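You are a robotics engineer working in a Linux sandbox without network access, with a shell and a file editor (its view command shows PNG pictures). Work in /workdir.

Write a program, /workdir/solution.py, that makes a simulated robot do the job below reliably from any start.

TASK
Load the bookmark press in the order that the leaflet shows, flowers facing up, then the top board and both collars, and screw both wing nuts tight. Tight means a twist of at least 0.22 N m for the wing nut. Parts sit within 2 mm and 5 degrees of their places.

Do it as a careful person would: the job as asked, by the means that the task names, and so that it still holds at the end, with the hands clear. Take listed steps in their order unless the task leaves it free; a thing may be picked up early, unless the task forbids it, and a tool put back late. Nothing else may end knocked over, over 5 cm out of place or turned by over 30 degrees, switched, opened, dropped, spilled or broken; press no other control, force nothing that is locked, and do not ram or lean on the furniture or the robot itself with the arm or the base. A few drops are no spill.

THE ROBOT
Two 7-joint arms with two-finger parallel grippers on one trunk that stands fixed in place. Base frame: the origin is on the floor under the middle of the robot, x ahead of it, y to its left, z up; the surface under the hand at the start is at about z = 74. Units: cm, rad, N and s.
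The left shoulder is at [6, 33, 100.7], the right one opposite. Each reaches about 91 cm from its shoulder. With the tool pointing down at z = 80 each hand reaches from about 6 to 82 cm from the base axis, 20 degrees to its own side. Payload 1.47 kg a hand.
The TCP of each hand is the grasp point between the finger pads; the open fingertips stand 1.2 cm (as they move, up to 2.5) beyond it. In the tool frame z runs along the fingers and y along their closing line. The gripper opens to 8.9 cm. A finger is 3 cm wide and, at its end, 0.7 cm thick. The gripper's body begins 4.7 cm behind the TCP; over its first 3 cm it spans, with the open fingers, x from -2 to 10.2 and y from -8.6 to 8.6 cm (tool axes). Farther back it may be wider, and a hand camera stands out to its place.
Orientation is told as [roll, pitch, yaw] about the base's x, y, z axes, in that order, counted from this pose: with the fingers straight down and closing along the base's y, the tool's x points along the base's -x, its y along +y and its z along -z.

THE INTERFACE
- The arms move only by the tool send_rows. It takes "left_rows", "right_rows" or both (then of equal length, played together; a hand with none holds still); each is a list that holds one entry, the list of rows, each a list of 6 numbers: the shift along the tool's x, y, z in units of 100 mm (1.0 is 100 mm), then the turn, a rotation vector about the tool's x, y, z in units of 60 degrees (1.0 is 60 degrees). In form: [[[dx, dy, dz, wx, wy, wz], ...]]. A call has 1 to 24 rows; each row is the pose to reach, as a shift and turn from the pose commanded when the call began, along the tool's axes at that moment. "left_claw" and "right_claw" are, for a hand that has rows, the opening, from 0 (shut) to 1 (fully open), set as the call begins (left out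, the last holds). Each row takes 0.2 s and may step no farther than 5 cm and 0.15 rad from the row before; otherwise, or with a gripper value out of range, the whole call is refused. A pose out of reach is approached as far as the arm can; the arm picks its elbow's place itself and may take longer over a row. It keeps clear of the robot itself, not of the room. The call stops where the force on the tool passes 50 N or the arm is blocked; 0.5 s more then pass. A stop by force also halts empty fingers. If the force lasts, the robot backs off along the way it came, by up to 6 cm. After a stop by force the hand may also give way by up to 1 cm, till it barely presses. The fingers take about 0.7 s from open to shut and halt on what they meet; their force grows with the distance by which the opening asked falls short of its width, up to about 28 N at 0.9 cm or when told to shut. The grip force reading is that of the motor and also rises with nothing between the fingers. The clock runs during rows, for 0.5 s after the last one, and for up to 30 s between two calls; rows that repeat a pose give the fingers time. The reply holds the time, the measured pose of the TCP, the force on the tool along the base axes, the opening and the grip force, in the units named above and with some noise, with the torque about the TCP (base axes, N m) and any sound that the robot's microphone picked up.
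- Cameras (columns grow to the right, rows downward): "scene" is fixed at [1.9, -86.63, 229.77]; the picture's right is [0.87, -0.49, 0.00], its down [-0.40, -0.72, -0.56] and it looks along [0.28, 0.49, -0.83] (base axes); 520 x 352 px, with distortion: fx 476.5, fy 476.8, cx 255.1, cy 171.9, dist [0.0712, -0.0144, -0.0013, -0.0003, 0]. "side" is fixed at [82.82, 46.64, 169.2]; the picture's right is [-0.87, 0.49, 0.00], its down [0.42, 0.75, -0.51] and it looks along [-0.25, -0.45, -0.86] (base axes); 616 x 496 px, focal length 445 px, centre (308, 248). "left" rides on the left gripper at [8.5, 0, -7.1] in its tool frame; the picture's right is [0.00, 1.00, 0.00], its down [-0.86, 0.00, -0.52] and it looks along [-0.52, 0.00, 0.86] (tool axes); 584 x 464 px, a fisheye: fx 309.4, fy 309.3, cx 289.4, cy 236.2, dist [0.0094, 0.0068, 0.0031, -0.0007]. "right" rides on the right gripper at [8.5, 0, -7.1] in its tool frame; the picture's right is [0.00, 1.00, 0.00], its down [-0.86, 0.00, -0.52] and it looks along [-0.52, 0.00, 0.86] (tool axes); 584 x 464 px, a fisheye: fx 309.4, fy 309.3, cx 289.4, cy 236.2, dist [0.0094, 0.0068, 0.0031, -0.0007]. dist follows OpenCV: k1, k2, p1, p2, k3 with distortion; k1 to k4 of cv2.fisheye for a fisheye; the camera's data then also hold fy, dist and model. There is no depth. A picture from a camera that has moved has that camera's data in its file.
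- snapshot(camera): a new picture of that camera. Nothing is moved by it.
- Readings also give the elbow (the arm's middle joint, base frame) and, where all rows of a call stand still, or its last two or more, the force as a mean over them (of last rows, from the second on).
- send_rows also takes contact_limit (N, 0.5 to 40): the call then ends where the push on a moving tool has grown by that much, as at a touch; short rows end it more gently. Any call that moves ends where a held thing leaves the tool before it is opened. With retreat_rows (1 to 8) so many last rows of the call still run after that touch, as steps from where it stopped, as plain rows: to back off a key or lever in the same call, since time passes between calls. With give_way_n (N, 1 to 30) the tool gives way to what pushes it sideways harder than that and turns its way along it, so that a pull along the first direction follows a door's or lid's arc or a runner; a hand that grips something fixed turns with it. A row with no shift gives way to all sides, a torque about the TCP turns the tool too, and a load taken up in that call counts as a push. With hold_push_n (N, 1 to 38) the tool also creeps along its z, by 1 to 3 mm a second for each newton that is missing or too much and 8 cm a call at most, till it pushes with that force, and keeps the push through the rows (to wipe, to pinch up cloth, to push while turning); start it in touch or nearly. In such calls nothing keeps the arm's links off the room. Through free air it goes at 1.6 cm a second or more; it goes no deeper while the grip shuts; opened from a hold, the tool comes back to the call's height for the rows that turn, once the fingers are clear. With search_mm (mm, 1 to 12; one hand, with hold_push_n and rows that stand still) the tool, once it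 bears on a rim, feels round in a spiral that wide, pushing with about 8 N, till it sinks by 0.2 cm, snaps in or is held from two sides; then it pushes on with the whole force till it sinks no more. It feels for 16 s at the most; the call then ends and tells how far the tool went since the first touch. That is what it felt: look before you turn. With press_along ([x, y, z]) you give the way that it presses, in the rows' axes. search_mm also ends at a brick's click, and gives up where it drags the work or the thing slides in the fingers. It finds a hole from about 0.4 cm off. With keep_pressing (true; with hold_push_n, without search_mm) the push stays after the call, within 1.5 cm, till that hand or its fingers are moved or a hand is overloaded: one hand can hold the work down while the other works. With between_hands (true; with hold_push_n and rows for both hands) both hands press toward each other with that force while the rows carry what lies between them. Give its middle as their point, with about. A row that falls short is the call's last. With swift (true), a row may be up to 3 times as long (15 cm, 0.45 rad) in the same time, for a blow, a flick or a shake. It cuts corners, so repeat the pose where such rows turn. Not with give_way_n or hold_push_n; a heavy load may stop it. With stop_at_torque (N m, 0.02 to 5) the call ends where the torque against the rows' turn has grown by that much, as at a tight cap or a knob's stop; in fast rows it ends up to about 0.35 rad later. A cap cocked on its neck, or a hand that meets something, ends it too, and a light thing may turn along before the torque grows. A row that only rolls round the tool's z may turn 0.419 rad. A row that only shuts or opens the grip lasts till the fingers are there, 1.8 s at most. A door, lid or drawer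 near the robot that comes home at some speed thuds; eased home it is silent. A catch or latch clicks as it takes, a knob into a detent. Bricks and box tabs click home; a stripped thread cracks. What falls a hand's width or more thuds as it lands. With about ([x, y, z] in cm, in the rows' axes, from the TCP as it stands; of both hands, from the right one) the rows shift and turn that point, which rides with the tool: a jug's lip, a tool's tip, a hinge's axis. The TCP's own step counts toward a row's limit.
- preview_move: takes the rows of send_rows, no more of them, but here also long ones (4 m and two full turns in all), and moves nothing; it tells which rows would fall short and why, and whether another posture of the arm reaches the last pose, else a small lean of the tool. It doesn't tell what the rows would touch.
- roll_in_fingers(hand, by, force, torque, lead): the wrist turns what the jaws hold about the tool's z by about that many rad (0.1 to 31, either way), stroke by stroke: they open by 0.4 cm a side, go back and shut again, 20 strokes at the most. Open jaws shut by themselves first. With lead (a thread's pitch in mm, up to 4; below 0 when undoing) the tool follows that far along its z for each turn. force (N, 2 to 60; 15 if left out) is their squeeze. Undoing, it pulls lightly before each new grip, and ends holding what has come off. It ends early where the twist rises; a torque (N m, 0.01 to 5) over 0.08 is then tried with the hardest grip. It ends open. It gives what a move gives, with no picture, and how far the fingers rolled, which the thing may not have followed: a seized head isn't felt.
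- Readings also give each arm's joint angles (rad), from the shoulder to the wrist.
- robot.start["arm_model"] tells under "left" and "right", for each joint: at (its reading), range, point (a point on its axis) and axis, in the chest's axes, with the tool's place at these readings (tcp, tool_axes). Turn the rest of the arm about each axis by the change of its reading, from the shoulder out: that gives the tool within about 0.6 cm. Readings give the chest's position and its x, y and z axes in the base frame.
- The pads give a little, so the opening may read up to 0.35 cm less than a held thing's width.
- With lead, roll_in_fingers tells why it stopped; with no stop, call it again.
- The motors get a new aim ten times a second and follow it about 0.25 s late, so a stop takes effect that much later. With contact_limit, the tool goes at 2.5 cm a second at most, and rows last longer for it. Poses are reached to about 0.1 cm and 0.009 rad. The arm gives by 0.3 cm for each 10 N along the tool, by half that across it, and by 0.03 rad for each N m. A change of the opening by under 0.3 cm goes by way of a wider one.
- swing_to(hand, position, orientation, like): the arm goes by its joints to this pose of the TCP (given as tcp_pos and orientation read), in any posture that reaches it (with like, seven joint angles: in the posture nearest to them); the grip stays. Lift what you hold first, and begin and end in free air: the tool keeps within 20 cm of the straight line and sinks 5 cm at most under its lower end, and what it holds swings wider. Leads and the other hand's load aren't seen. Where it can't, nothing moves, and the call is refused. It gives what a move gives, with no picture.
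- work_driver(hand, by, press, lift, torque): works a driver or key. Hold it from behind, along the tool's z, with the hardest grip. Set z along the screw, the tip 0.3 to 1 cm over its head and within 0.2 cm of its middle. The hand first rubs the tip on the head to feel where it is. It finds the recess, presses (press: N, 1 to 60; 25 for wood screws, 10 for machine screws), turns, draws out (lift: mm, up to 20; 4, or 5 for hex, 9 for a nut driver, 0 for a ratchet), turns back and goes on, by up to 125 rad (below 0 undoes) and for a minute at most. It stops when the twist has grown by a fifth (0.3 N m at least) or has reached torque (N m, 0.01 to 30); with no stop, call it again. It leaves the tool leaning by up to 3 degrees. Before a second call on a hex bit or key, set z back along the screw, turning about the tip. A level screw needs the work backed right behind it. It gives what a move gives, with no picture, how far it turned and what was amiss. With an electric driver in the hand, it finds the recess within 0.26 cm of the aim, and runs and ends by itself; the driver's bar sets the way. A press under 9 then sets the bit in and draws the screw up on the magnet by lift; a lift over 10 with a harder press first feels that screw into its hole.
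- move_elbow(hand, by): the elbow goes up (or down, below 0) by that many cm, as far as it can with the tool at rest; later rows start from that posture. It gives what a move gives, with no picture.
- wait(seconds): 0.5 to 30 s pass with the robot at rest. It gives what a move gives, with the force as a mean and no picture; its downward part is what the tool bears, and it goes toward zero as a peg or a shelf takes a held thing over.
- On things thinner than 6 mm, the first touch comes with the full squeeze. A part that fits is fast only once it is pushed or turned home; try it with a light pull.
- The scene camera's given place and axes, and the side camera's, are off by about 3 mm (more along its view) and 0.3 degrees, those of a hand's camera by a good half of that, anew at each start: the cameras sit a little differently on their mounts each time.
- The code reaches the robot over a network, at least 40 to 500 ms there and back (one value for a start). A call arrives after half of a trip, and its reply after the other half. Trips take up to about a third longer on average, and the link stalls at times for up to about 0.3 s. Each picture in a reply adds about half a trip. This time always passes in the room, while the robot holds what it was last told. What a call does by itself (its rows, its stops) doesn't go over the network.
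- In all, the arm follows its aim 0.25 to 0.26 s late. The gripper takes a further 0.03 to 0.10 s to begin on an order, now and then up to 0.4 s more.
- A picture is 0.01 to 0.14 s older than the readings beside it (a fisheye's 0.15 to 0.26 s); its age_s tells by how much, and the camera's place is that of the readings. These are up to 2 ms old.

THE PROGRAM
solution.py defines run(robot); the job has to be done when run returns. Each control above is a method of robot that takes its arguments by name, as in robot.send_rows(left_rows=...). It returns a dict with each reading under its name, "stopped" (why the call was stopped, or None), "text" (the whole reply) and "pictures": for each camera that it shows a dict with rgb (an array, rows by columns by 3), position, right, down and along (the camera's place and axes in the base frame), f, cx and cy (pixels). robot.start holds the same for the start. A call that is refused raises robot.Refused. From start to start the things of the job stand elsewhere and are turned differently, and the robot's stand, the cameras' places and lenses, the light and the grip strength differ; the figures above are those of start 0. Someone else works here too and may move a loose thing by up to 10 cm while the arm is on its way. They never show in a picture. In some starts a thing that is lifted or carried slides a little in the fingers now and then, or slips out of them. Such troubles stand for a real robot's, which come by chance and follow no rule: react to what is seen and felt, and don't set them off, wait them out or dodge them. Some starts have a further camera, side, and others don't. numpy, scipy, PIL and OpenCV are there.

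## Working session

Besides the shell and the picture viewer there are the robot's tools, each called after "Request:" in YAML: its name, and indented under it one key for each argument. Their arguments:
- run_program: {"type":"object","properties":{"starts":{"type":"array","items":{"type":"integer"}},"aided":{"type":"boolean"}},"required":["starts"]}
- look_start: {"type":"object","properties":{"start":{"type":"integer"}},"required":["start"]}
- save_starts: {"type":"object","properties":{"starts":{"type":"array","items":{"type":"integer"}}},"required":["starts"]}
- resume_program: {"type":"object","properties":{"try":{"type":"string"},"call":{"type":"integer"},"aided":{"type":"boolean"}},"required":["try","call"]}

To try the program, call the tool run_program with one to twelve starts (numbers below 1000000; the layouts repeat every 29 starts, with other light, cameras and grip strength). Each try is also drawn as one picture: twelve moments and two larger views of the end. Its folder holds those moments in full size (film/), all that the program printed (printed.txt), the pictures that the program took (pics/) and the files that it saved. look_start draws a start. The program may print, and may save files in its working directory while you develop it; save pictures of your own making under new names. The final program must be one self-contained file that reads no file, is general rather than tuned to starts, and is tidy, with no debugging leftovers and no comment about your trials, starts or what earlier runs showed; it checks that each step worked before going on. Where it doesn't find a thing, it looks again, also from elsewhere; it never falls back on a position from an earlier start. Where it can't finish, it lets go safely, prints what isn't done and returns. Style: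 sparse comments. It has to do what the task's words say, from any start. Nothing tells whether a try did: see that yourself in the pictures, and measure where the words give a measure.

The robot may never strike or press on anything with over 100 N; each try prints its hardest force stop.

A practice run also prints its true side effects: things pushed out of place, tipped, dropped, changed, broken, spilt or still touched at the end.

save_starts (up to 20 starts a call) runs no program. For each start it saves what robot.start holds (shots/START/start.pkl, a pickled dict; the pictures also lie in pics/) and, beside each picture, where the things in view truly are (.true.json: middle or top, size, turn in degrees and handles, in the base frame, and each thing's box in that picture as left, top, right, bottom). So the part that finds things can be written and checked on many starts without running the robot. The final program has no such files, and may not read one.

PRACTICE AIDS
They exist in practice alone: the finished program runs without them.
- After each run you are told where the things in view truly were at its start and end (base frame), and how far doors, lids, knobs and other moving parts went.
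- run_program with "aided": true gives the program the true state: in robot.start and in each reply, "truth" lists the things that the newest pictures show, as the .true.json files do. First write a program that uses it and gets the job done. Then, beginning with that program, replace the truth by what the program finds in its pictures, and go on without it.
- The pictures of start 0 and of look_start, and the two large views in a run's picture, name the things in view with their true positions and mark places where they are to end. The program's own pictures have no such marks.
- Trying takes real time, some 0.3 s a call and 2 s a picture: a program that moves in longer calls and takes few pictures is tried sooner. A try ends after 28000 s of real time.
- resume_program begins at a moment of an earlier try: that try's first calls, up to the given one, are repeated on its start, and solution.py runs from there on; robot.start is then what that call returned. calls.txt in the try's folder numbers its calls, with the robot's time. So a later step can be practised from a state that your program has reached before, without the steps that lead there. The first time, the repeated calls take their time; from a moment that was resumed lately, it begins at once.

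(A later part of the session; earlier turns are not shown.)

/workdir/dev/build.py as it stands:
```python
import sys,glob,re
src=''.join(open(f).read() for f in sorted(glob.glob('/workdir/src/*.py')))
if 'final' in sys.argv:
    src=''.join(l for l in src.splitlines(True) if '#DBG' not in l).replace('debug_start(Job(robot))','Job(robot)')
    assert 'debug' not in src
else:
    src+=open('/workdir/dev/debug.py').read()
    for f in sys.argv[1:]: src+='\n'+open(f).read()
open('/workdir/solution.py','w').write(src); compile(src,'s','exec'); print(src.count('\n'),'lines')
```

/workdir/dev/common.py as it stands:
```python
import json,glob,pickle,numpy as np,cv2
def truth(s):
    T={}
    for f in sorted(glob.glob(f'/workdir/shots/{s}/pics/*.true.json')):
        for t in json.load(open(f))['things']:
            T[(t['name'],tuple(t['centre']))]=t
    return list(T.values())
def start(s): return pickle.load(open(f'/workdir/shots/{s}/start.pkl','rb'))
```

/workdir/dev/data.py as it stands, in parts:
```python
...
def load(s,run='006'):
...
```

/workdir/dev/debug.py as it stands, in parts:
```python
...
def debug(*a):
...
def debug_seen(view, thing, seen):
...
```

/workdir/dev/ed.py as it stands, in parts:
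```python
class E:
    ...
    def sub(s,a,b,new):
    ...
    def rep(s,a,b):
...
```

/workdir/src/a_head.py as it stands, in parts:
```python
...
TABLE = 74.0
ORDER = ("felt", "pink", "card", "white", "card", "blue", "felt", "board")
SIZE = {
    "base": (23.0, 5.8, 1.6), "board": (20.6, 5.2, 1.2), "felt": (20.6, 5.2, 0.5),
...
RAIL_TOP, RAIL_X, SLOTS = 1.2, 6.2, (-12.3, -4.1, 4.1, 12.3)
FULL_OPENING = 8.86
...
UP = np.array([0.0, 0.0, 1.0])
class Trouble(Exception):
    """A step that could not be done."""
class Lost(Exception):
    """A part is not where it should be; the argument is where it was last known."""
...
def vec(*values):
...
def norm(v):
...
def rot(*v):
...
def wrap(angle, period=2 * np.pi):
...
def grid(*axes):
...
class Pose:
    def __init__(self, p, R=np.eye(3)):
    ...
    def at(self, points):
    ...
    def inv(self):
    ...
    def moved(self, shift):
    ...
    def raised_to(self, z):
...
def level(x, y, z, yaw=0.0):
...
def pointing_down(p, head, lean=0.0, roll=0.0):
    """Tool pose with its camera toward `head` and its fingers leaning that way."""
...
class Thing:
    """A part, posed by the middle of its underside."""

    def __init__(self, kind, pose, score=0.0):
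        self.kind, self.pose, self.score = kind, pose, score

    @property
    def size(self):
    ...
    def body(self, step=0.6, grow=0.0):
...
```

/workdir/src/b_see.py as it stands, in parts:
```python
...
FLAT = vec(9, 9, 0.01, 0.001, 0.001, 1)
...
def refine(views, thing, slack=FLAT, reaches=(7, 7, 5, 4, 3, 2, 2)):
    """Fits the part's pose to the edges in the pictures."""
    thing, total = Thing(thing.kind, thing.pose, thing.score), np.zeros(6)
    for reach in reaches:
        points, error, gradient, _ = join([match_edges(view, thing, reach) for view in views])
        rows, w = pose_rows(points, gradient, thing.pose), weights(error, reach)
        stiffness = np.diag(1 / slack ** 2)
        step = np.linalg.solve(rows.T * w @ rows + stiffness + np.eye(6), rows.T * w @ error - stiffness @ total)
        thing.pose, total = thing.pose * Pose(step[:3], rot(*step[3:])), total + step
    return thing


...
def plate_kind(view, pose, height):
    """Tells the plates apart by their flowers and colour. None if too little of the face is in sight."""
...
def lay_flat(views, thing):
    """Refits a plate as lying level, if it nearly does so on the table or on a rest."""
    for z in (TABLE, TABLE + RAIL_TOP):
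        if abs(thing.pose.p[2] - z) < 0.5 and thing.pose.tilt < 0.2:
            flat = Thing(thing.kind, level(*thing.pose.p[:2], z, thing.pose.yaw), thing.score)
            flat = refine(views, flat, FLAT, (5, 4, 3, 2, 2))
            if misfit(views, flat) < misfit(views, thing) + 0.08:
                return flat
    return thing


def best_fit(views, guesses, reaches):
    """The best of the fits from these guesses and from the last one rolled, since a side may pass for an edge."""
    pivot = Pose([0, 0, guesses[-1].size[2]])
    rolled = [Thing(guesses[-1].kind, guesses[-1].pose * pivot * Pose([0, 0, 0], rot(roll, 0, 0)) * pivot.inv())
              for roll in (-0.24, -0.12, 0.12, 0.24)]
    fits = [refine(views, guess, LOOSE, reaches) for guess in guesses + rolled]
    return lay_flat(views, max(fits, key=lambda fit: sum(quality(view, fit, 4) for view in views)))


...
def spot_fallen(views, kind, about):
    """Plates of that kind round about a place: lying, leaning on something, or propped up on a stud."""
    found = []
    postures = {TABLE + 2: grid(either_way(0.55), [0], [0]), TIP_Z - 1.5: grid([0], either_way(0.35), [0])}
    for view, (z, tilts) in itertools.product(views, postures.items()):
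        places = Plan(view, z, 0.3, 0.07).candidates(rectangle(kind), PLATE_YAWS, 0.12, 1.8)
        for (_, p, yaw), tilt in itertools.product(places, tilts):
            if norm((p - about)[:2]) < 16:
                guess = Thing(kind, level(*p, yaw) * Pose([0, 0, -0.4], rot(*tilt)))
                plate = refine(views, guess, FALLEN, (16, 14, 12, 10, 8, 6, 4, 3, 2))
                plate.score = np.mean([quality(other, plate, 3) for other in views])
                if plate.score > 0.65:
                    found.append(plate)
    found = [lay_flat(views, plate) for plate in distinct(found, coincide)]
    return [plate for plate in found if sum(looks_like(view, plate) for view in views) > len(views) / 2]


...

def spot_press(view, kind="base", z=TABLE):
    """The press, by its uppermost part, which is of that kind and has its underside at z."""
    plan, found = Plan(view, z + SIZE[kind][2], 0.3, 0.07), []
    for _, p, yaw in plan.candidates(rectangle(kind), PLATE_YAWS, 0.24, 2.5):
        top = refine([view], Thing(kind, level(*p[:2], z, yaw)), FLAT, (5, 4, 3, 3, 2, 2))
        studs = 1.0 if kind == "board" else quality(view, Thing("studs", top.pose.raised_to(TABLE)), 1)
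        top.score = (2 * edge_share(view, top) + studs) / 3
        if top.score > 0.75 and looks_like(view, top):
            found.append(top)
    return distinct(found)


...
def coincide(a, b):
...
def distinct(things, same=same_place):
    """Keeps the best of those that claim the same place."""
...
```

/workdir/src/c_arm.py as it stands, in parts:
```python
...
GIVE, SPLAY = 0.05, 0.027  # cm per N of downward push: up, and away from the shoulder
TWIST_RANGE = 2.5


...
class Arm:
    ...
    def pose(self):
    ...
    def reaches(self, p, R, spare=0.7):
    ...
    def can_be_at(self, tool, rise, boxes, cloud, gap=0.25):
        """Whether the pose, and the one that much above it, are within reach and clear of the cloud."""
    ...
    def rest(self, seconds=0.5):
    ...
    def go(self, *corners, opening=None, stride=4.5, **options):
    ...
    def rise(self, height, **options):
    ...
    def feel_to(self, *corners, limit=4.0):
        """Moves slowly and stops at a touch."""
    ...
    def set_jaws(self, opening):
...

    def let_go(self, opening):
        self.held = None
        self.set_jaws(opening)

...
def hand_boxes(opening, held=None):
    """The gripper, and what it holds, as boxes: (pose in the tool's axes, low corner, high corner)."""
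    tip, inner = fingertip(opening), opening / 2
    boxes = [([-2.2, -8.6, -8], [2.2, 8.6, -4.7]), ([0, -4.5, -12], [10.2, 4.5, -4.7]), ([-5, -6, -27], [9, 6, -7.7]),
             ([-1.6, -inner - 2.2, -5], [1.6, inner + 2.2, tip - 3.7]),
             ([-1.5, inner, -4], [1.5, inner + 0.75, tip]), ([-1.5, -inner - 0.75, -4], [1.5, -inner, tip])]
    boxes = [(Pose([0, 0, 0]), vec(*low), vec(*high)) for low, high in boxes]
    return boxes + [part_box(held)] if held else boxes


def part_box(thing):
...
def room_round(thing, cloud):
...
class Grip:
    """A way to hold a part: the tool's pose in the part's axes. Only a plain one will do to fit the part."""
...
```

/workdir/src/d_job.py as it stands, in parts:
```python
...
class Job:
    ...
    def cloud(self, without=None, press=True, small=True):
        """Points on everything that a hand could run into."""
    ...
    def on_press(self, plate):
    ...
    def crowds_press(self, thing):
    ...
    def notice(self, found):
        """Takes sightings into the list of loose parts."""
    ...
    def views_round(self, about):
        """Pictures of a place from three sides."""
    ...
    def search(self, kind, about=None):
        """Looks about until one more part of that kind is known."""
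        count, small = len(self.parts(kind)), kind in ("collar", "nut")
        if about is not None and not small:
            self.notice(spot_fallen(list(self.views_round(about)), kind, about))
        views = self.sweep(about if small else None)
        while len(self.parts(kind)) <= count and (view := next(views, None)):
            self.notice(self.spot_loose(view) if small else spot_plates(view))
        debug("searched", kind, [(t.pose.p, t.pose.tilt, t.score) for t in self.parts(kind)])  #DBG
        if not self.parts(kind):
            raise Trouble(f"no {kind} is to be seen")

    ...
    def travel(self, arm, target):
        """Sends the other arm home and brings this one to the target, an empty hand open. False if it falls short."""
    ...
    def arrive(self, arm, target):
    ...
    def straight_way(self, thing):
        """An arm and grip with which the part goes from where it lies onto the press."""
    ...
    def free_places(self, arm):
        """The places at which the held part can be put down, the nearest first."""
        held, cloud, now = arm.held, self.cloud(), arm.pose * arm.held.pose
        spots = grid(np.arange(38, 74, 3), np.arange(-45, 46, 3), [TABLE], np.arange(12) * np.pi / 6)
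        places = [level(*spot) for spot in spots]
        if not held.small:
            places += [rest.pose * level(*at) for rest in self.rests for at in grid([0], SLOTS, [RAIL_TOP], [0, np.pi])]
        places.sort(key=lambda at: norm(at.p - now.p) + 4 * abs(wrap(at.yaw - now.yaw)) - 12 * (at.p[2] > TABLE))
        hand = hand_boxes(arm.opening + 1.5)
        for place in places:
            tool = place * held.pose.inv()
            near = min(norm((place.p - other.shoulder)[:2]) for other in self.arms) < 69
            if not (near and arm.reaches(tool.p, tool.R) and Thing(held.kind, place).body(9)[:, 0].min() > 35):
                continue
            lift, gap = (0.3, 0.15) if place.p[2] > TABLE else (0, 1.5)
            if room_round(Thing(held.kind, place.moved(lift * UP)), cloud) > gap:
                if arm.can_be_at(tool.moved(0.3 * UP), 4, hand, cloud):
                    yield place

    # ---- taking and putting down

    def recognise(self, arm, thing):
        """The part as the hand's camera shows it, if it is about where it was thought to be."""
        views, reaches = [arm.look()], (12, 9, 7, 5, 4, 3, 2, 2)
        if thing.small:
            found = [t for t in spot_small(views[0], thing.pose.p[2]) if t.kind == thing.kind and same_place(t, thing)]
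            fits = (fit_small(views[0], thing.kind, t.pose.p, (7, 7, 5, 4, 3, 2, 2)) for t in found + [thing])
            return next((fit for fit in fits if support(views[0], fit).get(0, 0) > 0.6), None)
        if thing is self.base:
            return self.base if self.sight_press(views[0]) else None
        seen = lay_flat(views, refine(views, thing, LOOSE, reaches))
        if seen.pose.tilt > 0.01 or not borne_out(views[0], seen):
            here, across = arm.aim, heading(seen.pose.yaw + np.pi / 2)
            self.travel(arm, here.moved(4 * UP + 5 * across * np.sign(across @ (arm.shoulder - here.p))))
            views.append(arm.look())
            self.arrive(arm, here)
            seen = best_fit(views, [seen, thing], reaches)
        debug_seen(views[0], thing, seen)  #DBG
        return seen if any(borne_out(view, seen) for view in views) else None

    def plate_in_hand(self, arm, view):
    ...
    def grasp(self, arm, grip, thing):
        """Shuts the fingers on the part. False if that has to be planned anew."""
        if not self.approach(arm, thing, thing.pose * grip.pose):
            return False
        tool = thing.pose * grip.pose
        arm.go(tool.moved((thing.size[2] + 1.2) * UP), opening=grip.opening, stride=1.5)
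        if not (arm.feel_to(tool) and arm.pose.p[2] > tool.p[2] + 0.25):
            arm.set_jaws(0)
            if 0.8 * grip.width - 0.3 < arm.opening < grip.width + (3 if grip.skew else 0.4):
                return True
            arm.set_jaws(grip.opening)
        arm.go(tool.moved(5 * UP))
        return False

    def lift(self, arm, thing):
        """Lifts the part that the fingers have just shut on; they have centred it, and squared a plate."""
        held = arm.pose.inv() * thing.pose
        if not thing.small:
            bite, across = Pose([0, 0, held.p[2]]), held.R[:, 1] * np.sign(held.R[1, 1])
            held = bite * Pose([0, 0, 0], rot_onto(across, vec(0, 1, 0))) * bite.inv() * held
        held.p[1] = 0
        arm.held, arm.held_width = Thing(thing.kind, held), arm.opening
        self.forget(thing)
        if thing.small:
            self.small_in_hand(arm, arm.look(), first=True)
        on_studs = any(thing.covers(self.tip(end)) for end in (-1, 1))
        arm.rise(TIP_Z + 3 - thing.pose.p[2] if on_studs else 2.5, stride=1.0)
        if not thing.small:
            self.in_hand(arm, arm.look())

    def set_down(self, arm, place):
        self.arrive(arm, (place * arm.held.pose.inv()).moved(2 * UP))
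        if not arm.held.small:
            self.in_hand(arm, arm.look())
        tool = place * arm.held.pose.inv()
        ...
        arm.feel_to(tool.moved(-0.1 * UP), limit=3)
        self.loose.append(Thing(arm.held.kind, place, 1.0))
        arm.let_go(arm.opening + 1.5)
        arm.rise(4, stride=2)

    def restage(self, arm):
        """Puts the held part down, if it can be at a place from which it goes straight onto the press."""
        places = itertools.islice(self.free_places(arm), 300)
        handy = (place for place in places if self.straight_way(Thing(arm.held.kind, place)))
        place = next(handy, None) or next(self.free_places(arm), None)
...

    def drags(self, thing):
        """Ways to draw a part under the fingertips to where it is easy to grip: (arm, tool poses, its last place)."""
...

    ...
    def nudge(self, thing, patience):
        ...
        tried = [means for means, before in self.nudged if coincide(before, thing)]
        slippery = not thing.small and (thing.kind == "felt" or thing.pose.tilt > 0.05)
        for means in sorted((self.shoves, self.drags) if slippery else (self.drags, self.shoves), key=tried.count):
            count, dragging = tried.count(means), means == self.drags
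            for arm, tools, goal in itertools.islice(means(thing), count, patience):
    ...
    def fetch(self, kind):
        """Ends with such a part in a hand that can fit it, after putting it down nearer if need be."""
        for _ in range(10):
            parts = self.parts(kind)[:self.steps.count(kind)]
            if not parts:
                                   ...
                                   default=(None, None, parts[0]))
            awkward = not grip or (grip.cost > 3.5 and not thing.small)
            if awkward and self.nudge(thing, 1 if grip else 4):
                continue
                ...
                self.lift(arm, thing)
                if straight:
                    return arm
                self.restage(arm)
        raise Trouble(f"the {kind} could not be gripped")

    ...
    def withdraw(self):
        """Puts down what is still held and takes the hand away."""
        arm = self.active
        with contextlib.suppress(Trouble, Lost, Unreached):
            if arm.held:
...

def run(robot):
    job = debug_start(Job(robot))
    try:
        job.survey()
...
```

```bash
cd /workdir && grep -n -B6 -A3 -E "50 N|force on the tool pass|force_stop|passed" runs/019_start227/log.txt | cut -c1-260 | head -40; python - <<'EOF'
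import sys,json; sys.path.insert(0,"/workdir/dev")
from data import *
ims=[]
for s in (0,5,9,17):
    f=glob.glob(f'/workdir/shots/{s}/pics/*scene.png')[0]; j=json.load(open(f[:-4]+'.json')); im=cv2.resize(cv2.imread(f),None,fx=1.2,fy=1.2)
    R=np.array([j[k] for k in('right','down','along')]); K=np.array([[j['f'],0,j['cx']],[0,j.get('fy',j['f']),j['cy']],[0,0,1]])
    for P,c in ((np.r_[grid(np.arange(30,91,3),[-65,65],[74]),grid([30],np.arange(-65,66,3),[74])],(0,255,0)),):
        q=(P-j['position'])@R.T; u=cv2.projectPoints(q,np.zeros(3),np.zeros(3),K,np.array(j.get('dist',[0]*5),float))[0][:,0]*1.2
        for x in u: cv2.circle(im,tuple(int(a) for a in x),1,c,-1)
    ims.append(im)
cv2.imwrite('view/a.png',np.vstack([np.hstack(ims[:2]),np.hstack(ims[2:])]))
EOF
```

```text
404-[387] fetch white [ 44. -15.  74.] right True cost 0.760 skew 0.000 [-0.    -0.     2.265]
405-[388]  mv l 15 [ 26.98  46.02 101.93] err [-0.02  0.02 -0.07] op 8.87 F [-0.4 -0.9 -0.3] Tz 0.01 sag 0.00 J7 -0.00 {left_claw:1.000} 
406-[389]  mv r 18 [ 43.92 -14.9   81.24] err [-0.08  0.1  -0.02] op 8.89 F [0.7 0.3 0.1] Tz -0.02 sag 0.01 J7 -0.60 {right_claw:1.000} 
407-[390] seen white [ 44.049 -15.103  74.004] [ 0.049 -0.103  0.004] dyaw 0.004 tilt 0.000 {0:1.000 1:1.000 2:1.000 3:1.000 4:1.000 5:1.000}
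408-[391]  mv r 9 [ 44.01 -15.04  77.8 ] err [-0.04  0.06  0.03] op 6.54 F [-0.1  0.2 -0.1] Tz 0.03 sag 0.01 J7 -0.61 {right_claw:0.745} 
409-[392]  mv r 5 [ 44.09 -15.15  76.35] err [ 0.04 -0.05  0.08] op 6.60 F [ 0.1 -0.1 -0.6] Tz 0.01 sag 0.02 J7 -0.61 {contact_limit:4.000} 
410:[393]  mv r 4 [ 44.26 -15.07  76.81] err [0.2  0.05 0.51] op 0.02 F [ 0.2 -0.2 -0.7] Tz 0.00 sag 0.01 J7 -0.61 {right_claw:0.000} stopped in row 1 (right hand): the force on the tool passed its limit at 50 N (the reading
411-[394]  mv r 4 [ 44.26 -15.06  76.83] err [0.   0.01 0.02] op 6.60 F [-0.3 -0.9  0.1] Tz 0.02 sag 0.01 J7 -0.61 {right_claw:0.745} 
412-[395]  mv r 7 [ 44.11 -15.16  81.21] err [ 0.06 -0.06 -0.06] op 6.60 F [ 0.3 -0.6  0.1] Tz -0.02 sag 0.01 J7 -0.62  
413-[395] fetch white [ 44.049 -15.103  74.004] right True cost 0.760 skew 0.000 [-0.    -0.     2.265]
```

View /workdir/view/a.png

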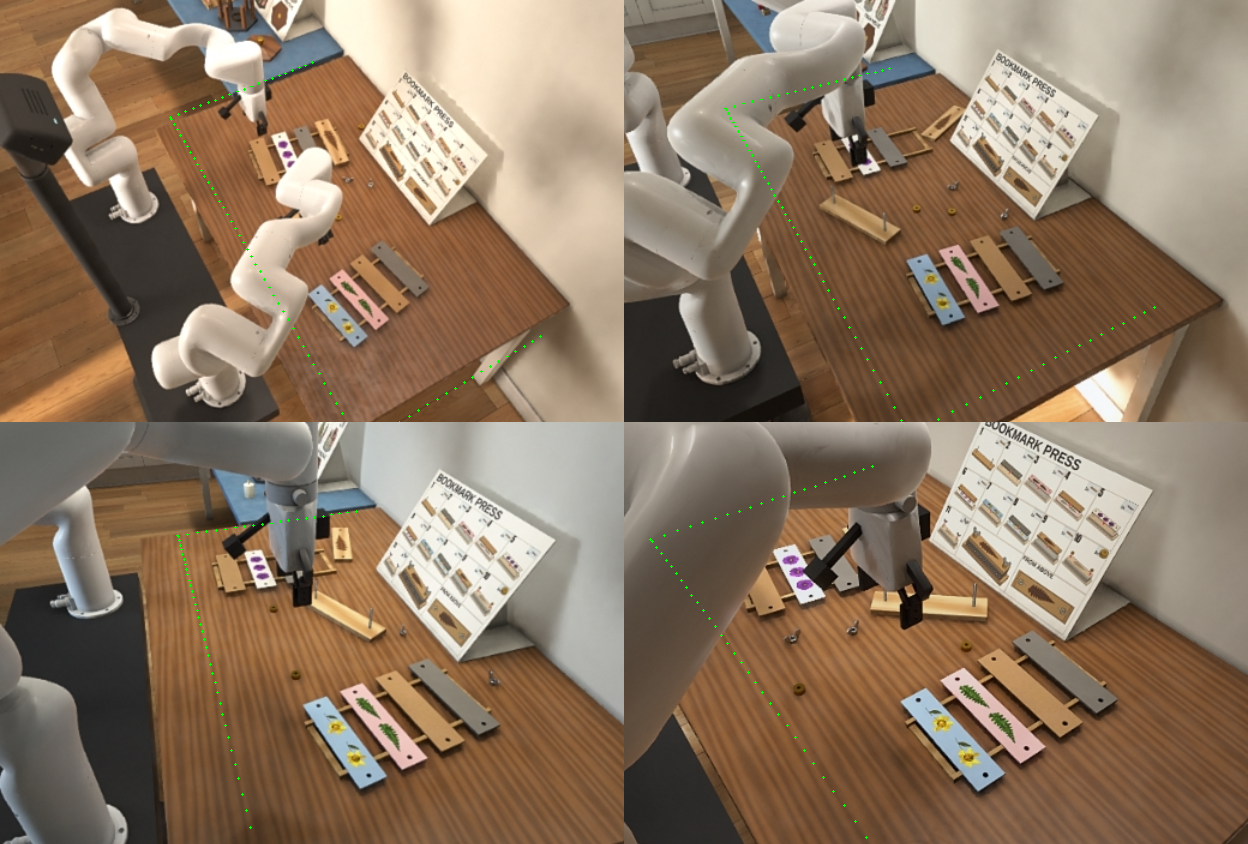

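```bash
cd /workdir && cat > /tmp/e4.py <<'EOF'
import sys; sys.path.insert(0,'/workdir/dev')
from ed import E
with E('src/a_head.py') as e:
    e.rep('''    def __init__(self, kind, pose, score=0.0):
        self.kind, self.pose, self.score = kind, pose, score
''','''    def __init__(self, kind, pose, score=0.0, face_down=False):
        self.kind, self.pose, self.score, self.face_down = kind, pose, score, face_down

    def put(self, pose):
        return Thing(self.kind, pose, self.score, self.face_down)
''')
    e.rep('''SIZE = {''','''PLAIN = ("card", "felt", "glare")
SIZE = {''')
with E('src/b_see.py') as e:
    e.rep('thing, total = Thing(thing.kind, thing.pose, thing.score), np.zeros(6)','thing, total = thing.put(thing.pose), np.zeros(6)')
    e.rep('''            flat = Thing(thing.kind, level(*thing.pose.p[:2], z, thing.pose.yaw), thing.score)
            flat = refine(views, flat, FLAT, (5, 4, 3, 2, 2))
''','''            flat = refine(views, thing.put(level(*thing.pose.p[:2], z, thing.pose.yaw)), FLAT, (5, 4, 3, 2, 2))
''')
    e.rep('''    rolled = [Thing(guesses[-1].kind, guesses[-1].pose * pivot''','''    rolled = [guesses[-1].put(guesses[-1].pose * pivot''')
    e.rep('''"""Plates of that kind round about a place: lying, leaning on something, or propped up on a stud."""''',
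          '''"""Plates near a place that may be of that kind, the likeliest first: lying, leaning or propped on a stud."""''')
    e.sub('''    found = [lay_flat(views, plate) for plate in distinct(found, coincide)]''','def spot_press(','''    ranked = []
    for plate in (lay_flat(views, plate) for plate in distinct(found, coincide)):
        faces = [plate_kind(view, plate.pose, plate.size[2]) for view in views]
        if kind in faces or 2 * sum(face in PLAIN for face in faces) > len(faces):
            plate.face_down = kind not in (*faces, *PLAIN)
            ranked.append((norm((plate.pose.p - about)[:2]) - 20 * faces.count(kind), plate))
    return [plate for _, plate in sorted(ranked, key=lambda entry: entry[0])]


def looks_like(view, plate):
    """False if the face is that of another kind of plate. Bare wood, card and felt may look alike."""
    alike = PLAIN if plate.kind in (*PLAIN, "base") else (plate.kind,)
    return plate_kind(view, plate.pose, plate.size[2]) in (None, *alike)


''')
with E('src/c_arm.py') as e:
    e.rep('''    boxes = [(Pose([0, 0, 0]), vec(*low), vec(*high)) for low, high in boxes]
''','''    boxes = [(Pose([0, 0, 0]), vec(*low), vec(*high)) for low, high in boxes]
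    boxes += [(Pose([0, side * (inner + 0.4), tip], rot(side * FINGER_TAPER, 0, 0)), vec(-1.5, -0.3, -4), vec(1.5, 0.3, -0.2))
              for side in (-1, 1)]
''')
    e.rep('''TWIST_RANGE = 2.5
''','''TWIST_RANGE, FINGER_TAPER = 2.5, 0.38
''')
with E('src/d_job.py') as e:
    e.rep('''            self.notice(spot_fallen(list(self.views_round(about)), kind, about))
''','''            plates = spot_fallen(list(self.views_round(about)), kind, about)
            self.loose += [t for t in plates if not (self.on_press(t) or any(coincide(t, u) for u in self.loose))][:1]
''')
    e.sub('''        held, cloud, now = arm.held, self.cloud()''','    # ---- taking and putting down','''        held, cloud, now = arm.held, self.cloud(), arm.pose * arm.held.pose
        spots = grid(np.arange(38, 74, 3), np.arange(-54, 55, 3), [TABLE], np.arange(12) * np.pi / 6)
        places = [level(*spot) for spot in spots]
        if not held.small:
            places += [rest.pose * level(*at) for rest in self.rests for at in grid([0], SLOTS, [RAIL_TOP], [0, np.pi])]
        places.sort(key=lambda at: norm(at.p - now.p) + 4 * abs(wrap(at.yaw - now.yaw)) - 12 * (at.p[2] > TABLE))
        hand = hand_boxes(arm.opening + 1.5)
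        for margin, place in itertools.product((1.5, 0.5), places):
            tool, (x, y, _) = place * held.pose.inv(), held.put(place).body(30).T
            near = min(norm((place.p - other.shoulder)[:2]) for other in self.arms) < 69
            if near and x.min() > 35 and abs(y).max() < 57 and arm.reaches(tool.p, tool.R):
                lift, gap = (0.3, 0.15) if place.p[2] > TABLE else (0, margin)
                roomy = room_round(held.put(place.moved(lift * UP)), cloud) > gap
                if roomy and arm.can_be_at(tool.moved(0.3 * UP), 4, hand, cloud):
                    yield place

''')
    e.rep('''        debug_seen(views[0], thing, seen)  #DBG
''','''        debug_seen(views[0], thing, seen)  #DBG
        thing.face_down &= plate_kind(views[0], seen.pose, seen.size[2]) != thing.kind
''')
    e.rep('''            arm.set_jaws(0)
            if 0.8 * grip.width - 0.3 < arm.opening < grip.width + (3 if grip.skew else 0.4):
                return True
''','''            if arm.shut_on(grip):
                return True
''')
    e.rep('''arm.held, arm.held_width = Thing(thing.kind, held), arm.opening''','''arm.held, arm.held_width = thing.put(held), arm.opening''')
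    e.rep('''        self.loose.append(Thing(arm.held.kind, place, 1.0))
''','''        self.loose.append(arm.held.put(place))
''')
    e.rep('''if self.straight_way(Thing(arm.held.kind, place)))''','''if self.straight_way(arm.held.put(place)))''')
    e.rep('''    def drags(self, thing):''','''    def turn_over(self, arm):
        """Holds the plate up on end for the other hand to take from behind. Gives the arm that then has it."""
        other, plate = self.arms[arm is self.arms[0]], arm.held
        held = plate.pose * level(0, 0, 0, np.pi * (plate.pose.R[0, 0] < 0))
        front = pointing_down([42, 0, 100], -arm.sign * np.pi / 2, np.pi / 2) * Pose([0, 0, 2], rot(np.pi, 0, 0))
        self.arrive(arm, front * held.inv())
        back, offset = arm.pose * held * Pose([0, 0, plate.size[2]], rot(np.pi, 0, 0)), held.inv().p[0]
        grip = Grip(plate.kind, 0, 0, offset=offset - np.copysign(4.6, offset), depth=plate.size[2] + 0.4)
        ready, tool = (back * Pose([0, 0, gap]) * grip.pose for gap in (8, 0))
        taken = not (other.go(ready) or other.feel_to(tool)) and other.shut_on(grip)
        debug("handover", taken, other.pose.p - tool.p, other.opening)  #DBG
        if taken:
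            other.held, other.held_width = Thing(plate.kind, other.pose.inv() * back, plate.score), other.opening
        keeper, self.active = (other, arm) if taken else (arm, other)
        self.active.let_go(FULL_OPENING)
        self.active.go(self.active.aim * Pose([0, 0, -12]))
        return keeper

    def drags(self, thing):''')
    e.rep('''        slippery = not thing.small and (thing.kind == "felt" or thing.pose.tilt > 0.05)
        for means in sorted((self.shoves, self.drags) if slippery else (self.drags, self.shoves), key=tried.count):
''','''        leaning = thing.pose.tilt > 0.05 and self.crowds_press(thing)
        for means in sorted((self.shoves, self.drags) if leaning else (self.drags, self.shoves), key=tried.count):
''')
    e.rep('''        for _ in range(10):
            parts = self.parts(kind)''','''        for attempt in range(12):
            parts = self.parts(kind)''')
    e.rep('''            awkward = not grip or (grip.cost > 3.5 and not thing.small)
''','''            awkward = not grip or attempt > 7 or (grip.cost > 3.5 and not thing.small)
''')
    e.rep('''                if straight:
                    return arm
                self.restage(arm)
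''','''                if straight and not thing.face_down:
                    return arm
                self.restage(self.turn_over(arm) if straight else arm)
''')
    e.sub('''        arm = self.active
        with contextlib''','\n\ndef run(','''        arm = next((arm for arm in self.arms if arm.held), self.active)
        with contextlib.suppress(Trouble, Lost, Unreached):
            if arm.held:
                self.restage(arm)
        with contextlib.suppress(Lost):
            if arm.held:
                arm.feel_to(arm.aim.raised_to(TABLE))
        arm.let_go(max(arm.opening + 1.5, 5.0))
        arm.rise(4)
        self.travel(arm, arm.home)
''')
with E('src/c_arm.py') as e:
    e.rep('''    def let_go(self, opening):''','''    def shut_on(self, grip):
        """Shuts in two stages, so that fingers which miss the part, and grow longer, don't ram the table."""
        for opening in (0.7 * grip.width, 0):
            self.set_jaws(opening)
            if not 0.8 * grip.width - 0.3 < self.opening < grip.width + (3 if grip.skew else 0.4):
                return False
        return True

    def let_go(self, opening):''')
EOF
python /tmp/e4.py; python - <<'EOF'
import sys; sys.path.insert(0,"/workdir/dev")
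from data import *
b=hand_boxes(6.6)
for p,l,h in b[-2:]: print(p.at(grid([0],[l[1],h[1]],[l[2],h[2]])))
EOF
```

```text
[[ 0.   -5.46 -1.65]
 [ 0.   -4.05  1.88]
 [ 0.   -4.91 -1.88]
 [ 0.   -3.5   1.65]]
[[ 0.    4.91 -1.88]
 [ 0.    3.5   1.65]
 [ 0.    5.46 -1.65]
 [ 0.    4.05  1.88]]
```

```bash
cd /workdir && cat > dev/x_flip.py <<'EOF'
_RNG = {}
def _start_no():
    import re
    m = re.search(r'start(\d+)', os.getcwd())
    return int(m.group(1)) if m else 1
_fetch = Job.fetch
def fetch(self, kind):
    if kind == 'collar': raise Trouble('test ends')
    arm = _fetch(self, kind); key = len(self.layers); n = _start_no()
    rng = _RNG.setdefault('rng', np.random.default_rng(n))
    if key not in _RNG:
        _RNG[key] = 1
        if kind not in PLAIN and rng.random() < 0.5:
            arm = self.turn_over(arm)
            debug('INJECT flip', kind, arm.side)
            self.restage(arm)
            t = self.loose.pop()
            raise Lost(t.pose.p + [2, 2, 9])
    return arm
Job.fetch = fetch
EOF
(python dev/plan.py $(seq 0 14) > /tmp/p1.txt &  python dev/plan.py $(seq 15 28) > /tmp/p2.txt; wait); cat /tmp/p1.txt /tmp/p2.txt; python dev/build.py dev/x_flip.py
```

```text
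0 14s [45.9  0.6] -161 stud spare [15.  27.2] - collar:re(c2.0 sk0.0 ok) nut:re(c2.0 sk0.0 ok)
1 0s [62.5 11.7] 9 stud spare [18.6  3.6] - felt:c0.5 card:c0.3 felt:c0.3
2 0s [64.1 -2.7] -107 stud spare [ 5.2 11.9] - nut:re(c1.4 sk0.0 ok)
3 1s [37.5 16.4] 162 stud spare [27.  43.3] - nut:re(c0.4 sk0.0 ok)
4 1s [45.7 11.3] 179 stud spare [18.3 33.3] - collar:re(c0.4 sk0.0 ok) nut:re(c0.8 sk0.0 ok) nut:re(c0.4 sk0.0 ok)
5 1s [45.4 -8.1] -67 stud spare [22.6 25.3] - board:re(c2.4 sk0.0 ok) nut:re(c0.4 sk0.0 ok)
6 1s [37.9  9. ] 33 stud spare [33.2 27.5] - board:re(c4.3 sk0.4 ok) nut:re(c0.4 sk0.0 ok)
7 1s [57.7  8.8] 155 stud spare [ 5.8 23.1] - board:re(c4.5 sk0.2 ok) collar:re(c2.0 sk0.0 ok) nut:re(c0.4 sk0.0 ok)
8 0s [35.6 -5.5] 178 stud spare [24.3 36.1] - 
9 2s [62.6  9. ] 116 stud spare [ 3.4 16.4] - nut:re(c0.8 sk0.0 ok) nut:re(c3.5 sk-0.5 ok)
10 0s [55.2 10.4] -173 stud spare [ 9.8 24.5] - board:c0.6
11 1s [ 48.3 -18.9] -8 stud spare [34.1 18.9] - board:re(c1.8 sk0.0 ok) nut:re(c0.8 sk0.0 ok)
12 1s [53.4 -1.4] 96 stud spare [18.1 18.4] - board:re(c2.0 sk0.0 ok) collar:re(c1.4 sk0.0 ok)
13 1s [59.6 -2.4] 25 stud spare [18.5  2.5] - board:re(c6.5 sk-0.6 ok) collar:re(c2.6 sk0.0 ok) nut:re(c0.8 sk0.0 ok) nut:re(c0.4 sk0.0 ok)
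14 1s [ 46.8 -13.2] 9 stud spare [34.  17.7] - board:re(c1.5 sk0.0 ok) nut:re(c0.4 sk0.0 ok)
15 14s [38.3 -4. ] -177 stud spare [20.9 34. ] - 
16 0s [43.9  1.4] -24 stud spare [30.2 16.2] - board:c0.6 collar:re(c0.4 sk0.0 ok)
17 131s [65.8  6.8] -43 stud spare [14.5 -1.8] - pink:c0.6 card:c0.6 felt:c0.6 collar:re(c0.0 sk0.0 NOPLACE) nut:re(c0.0 sk0.0 NOPLACE)
18 0s [50.  -0.5] 10 stud spare [24.4 10. ] - board:c1.1
19 1s [44.7 -8.2] -13 stud spare [30.8 19. ] - nut:re(c1.4 sk0.0 ok) nut:re(c5.3 sk0.5 ok)
20 0s [55.1 -4.6] -91 stud spare [14.5 18.8] - nut:re(c0.4 sk0.0 ok)
21 0s [52.5 10.2] -4 stud spare [27.5 11.6] - board:c0.6 nut:re(c0.8 sk0.2 ok)
22 1s [67.8  8.5] -94 stud spare [7.3 2.4] - pink:c1.1 card:c1.1 felt:re(c3.2 sk0.0 ok) board:re(c9.0 sk-0.6 ok) nut:re(c3.4 sk0.2 ok)
23 0s [46.1  0.5] -173 stud spare [13.5 26.2] - board:c1.1
24 0s [51.   2.6] 180 stud spare [ 9.9 24.1] - 
25 0s [58.6 -1.6] -95 stud spare [12.3 15. ] - 
26 1s [54.4 18.6] 179 stud spare [12.6 29.1] - board:re(c2.0 sk0.0 ok) nut:re(c2.0 sk0.0 ok) nut:re(c4.1 sk-1.4 ok)
27 0s [60.5  1.3] 83 stud spare [12.4 11.5] - 
28 1s [61.3  3.3] -71 stud spare [14.9  7.1] - board:re(c3.4 sk0.2 ok) nut:re(c2.0 sk0.0 ok)
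1856 lines
```

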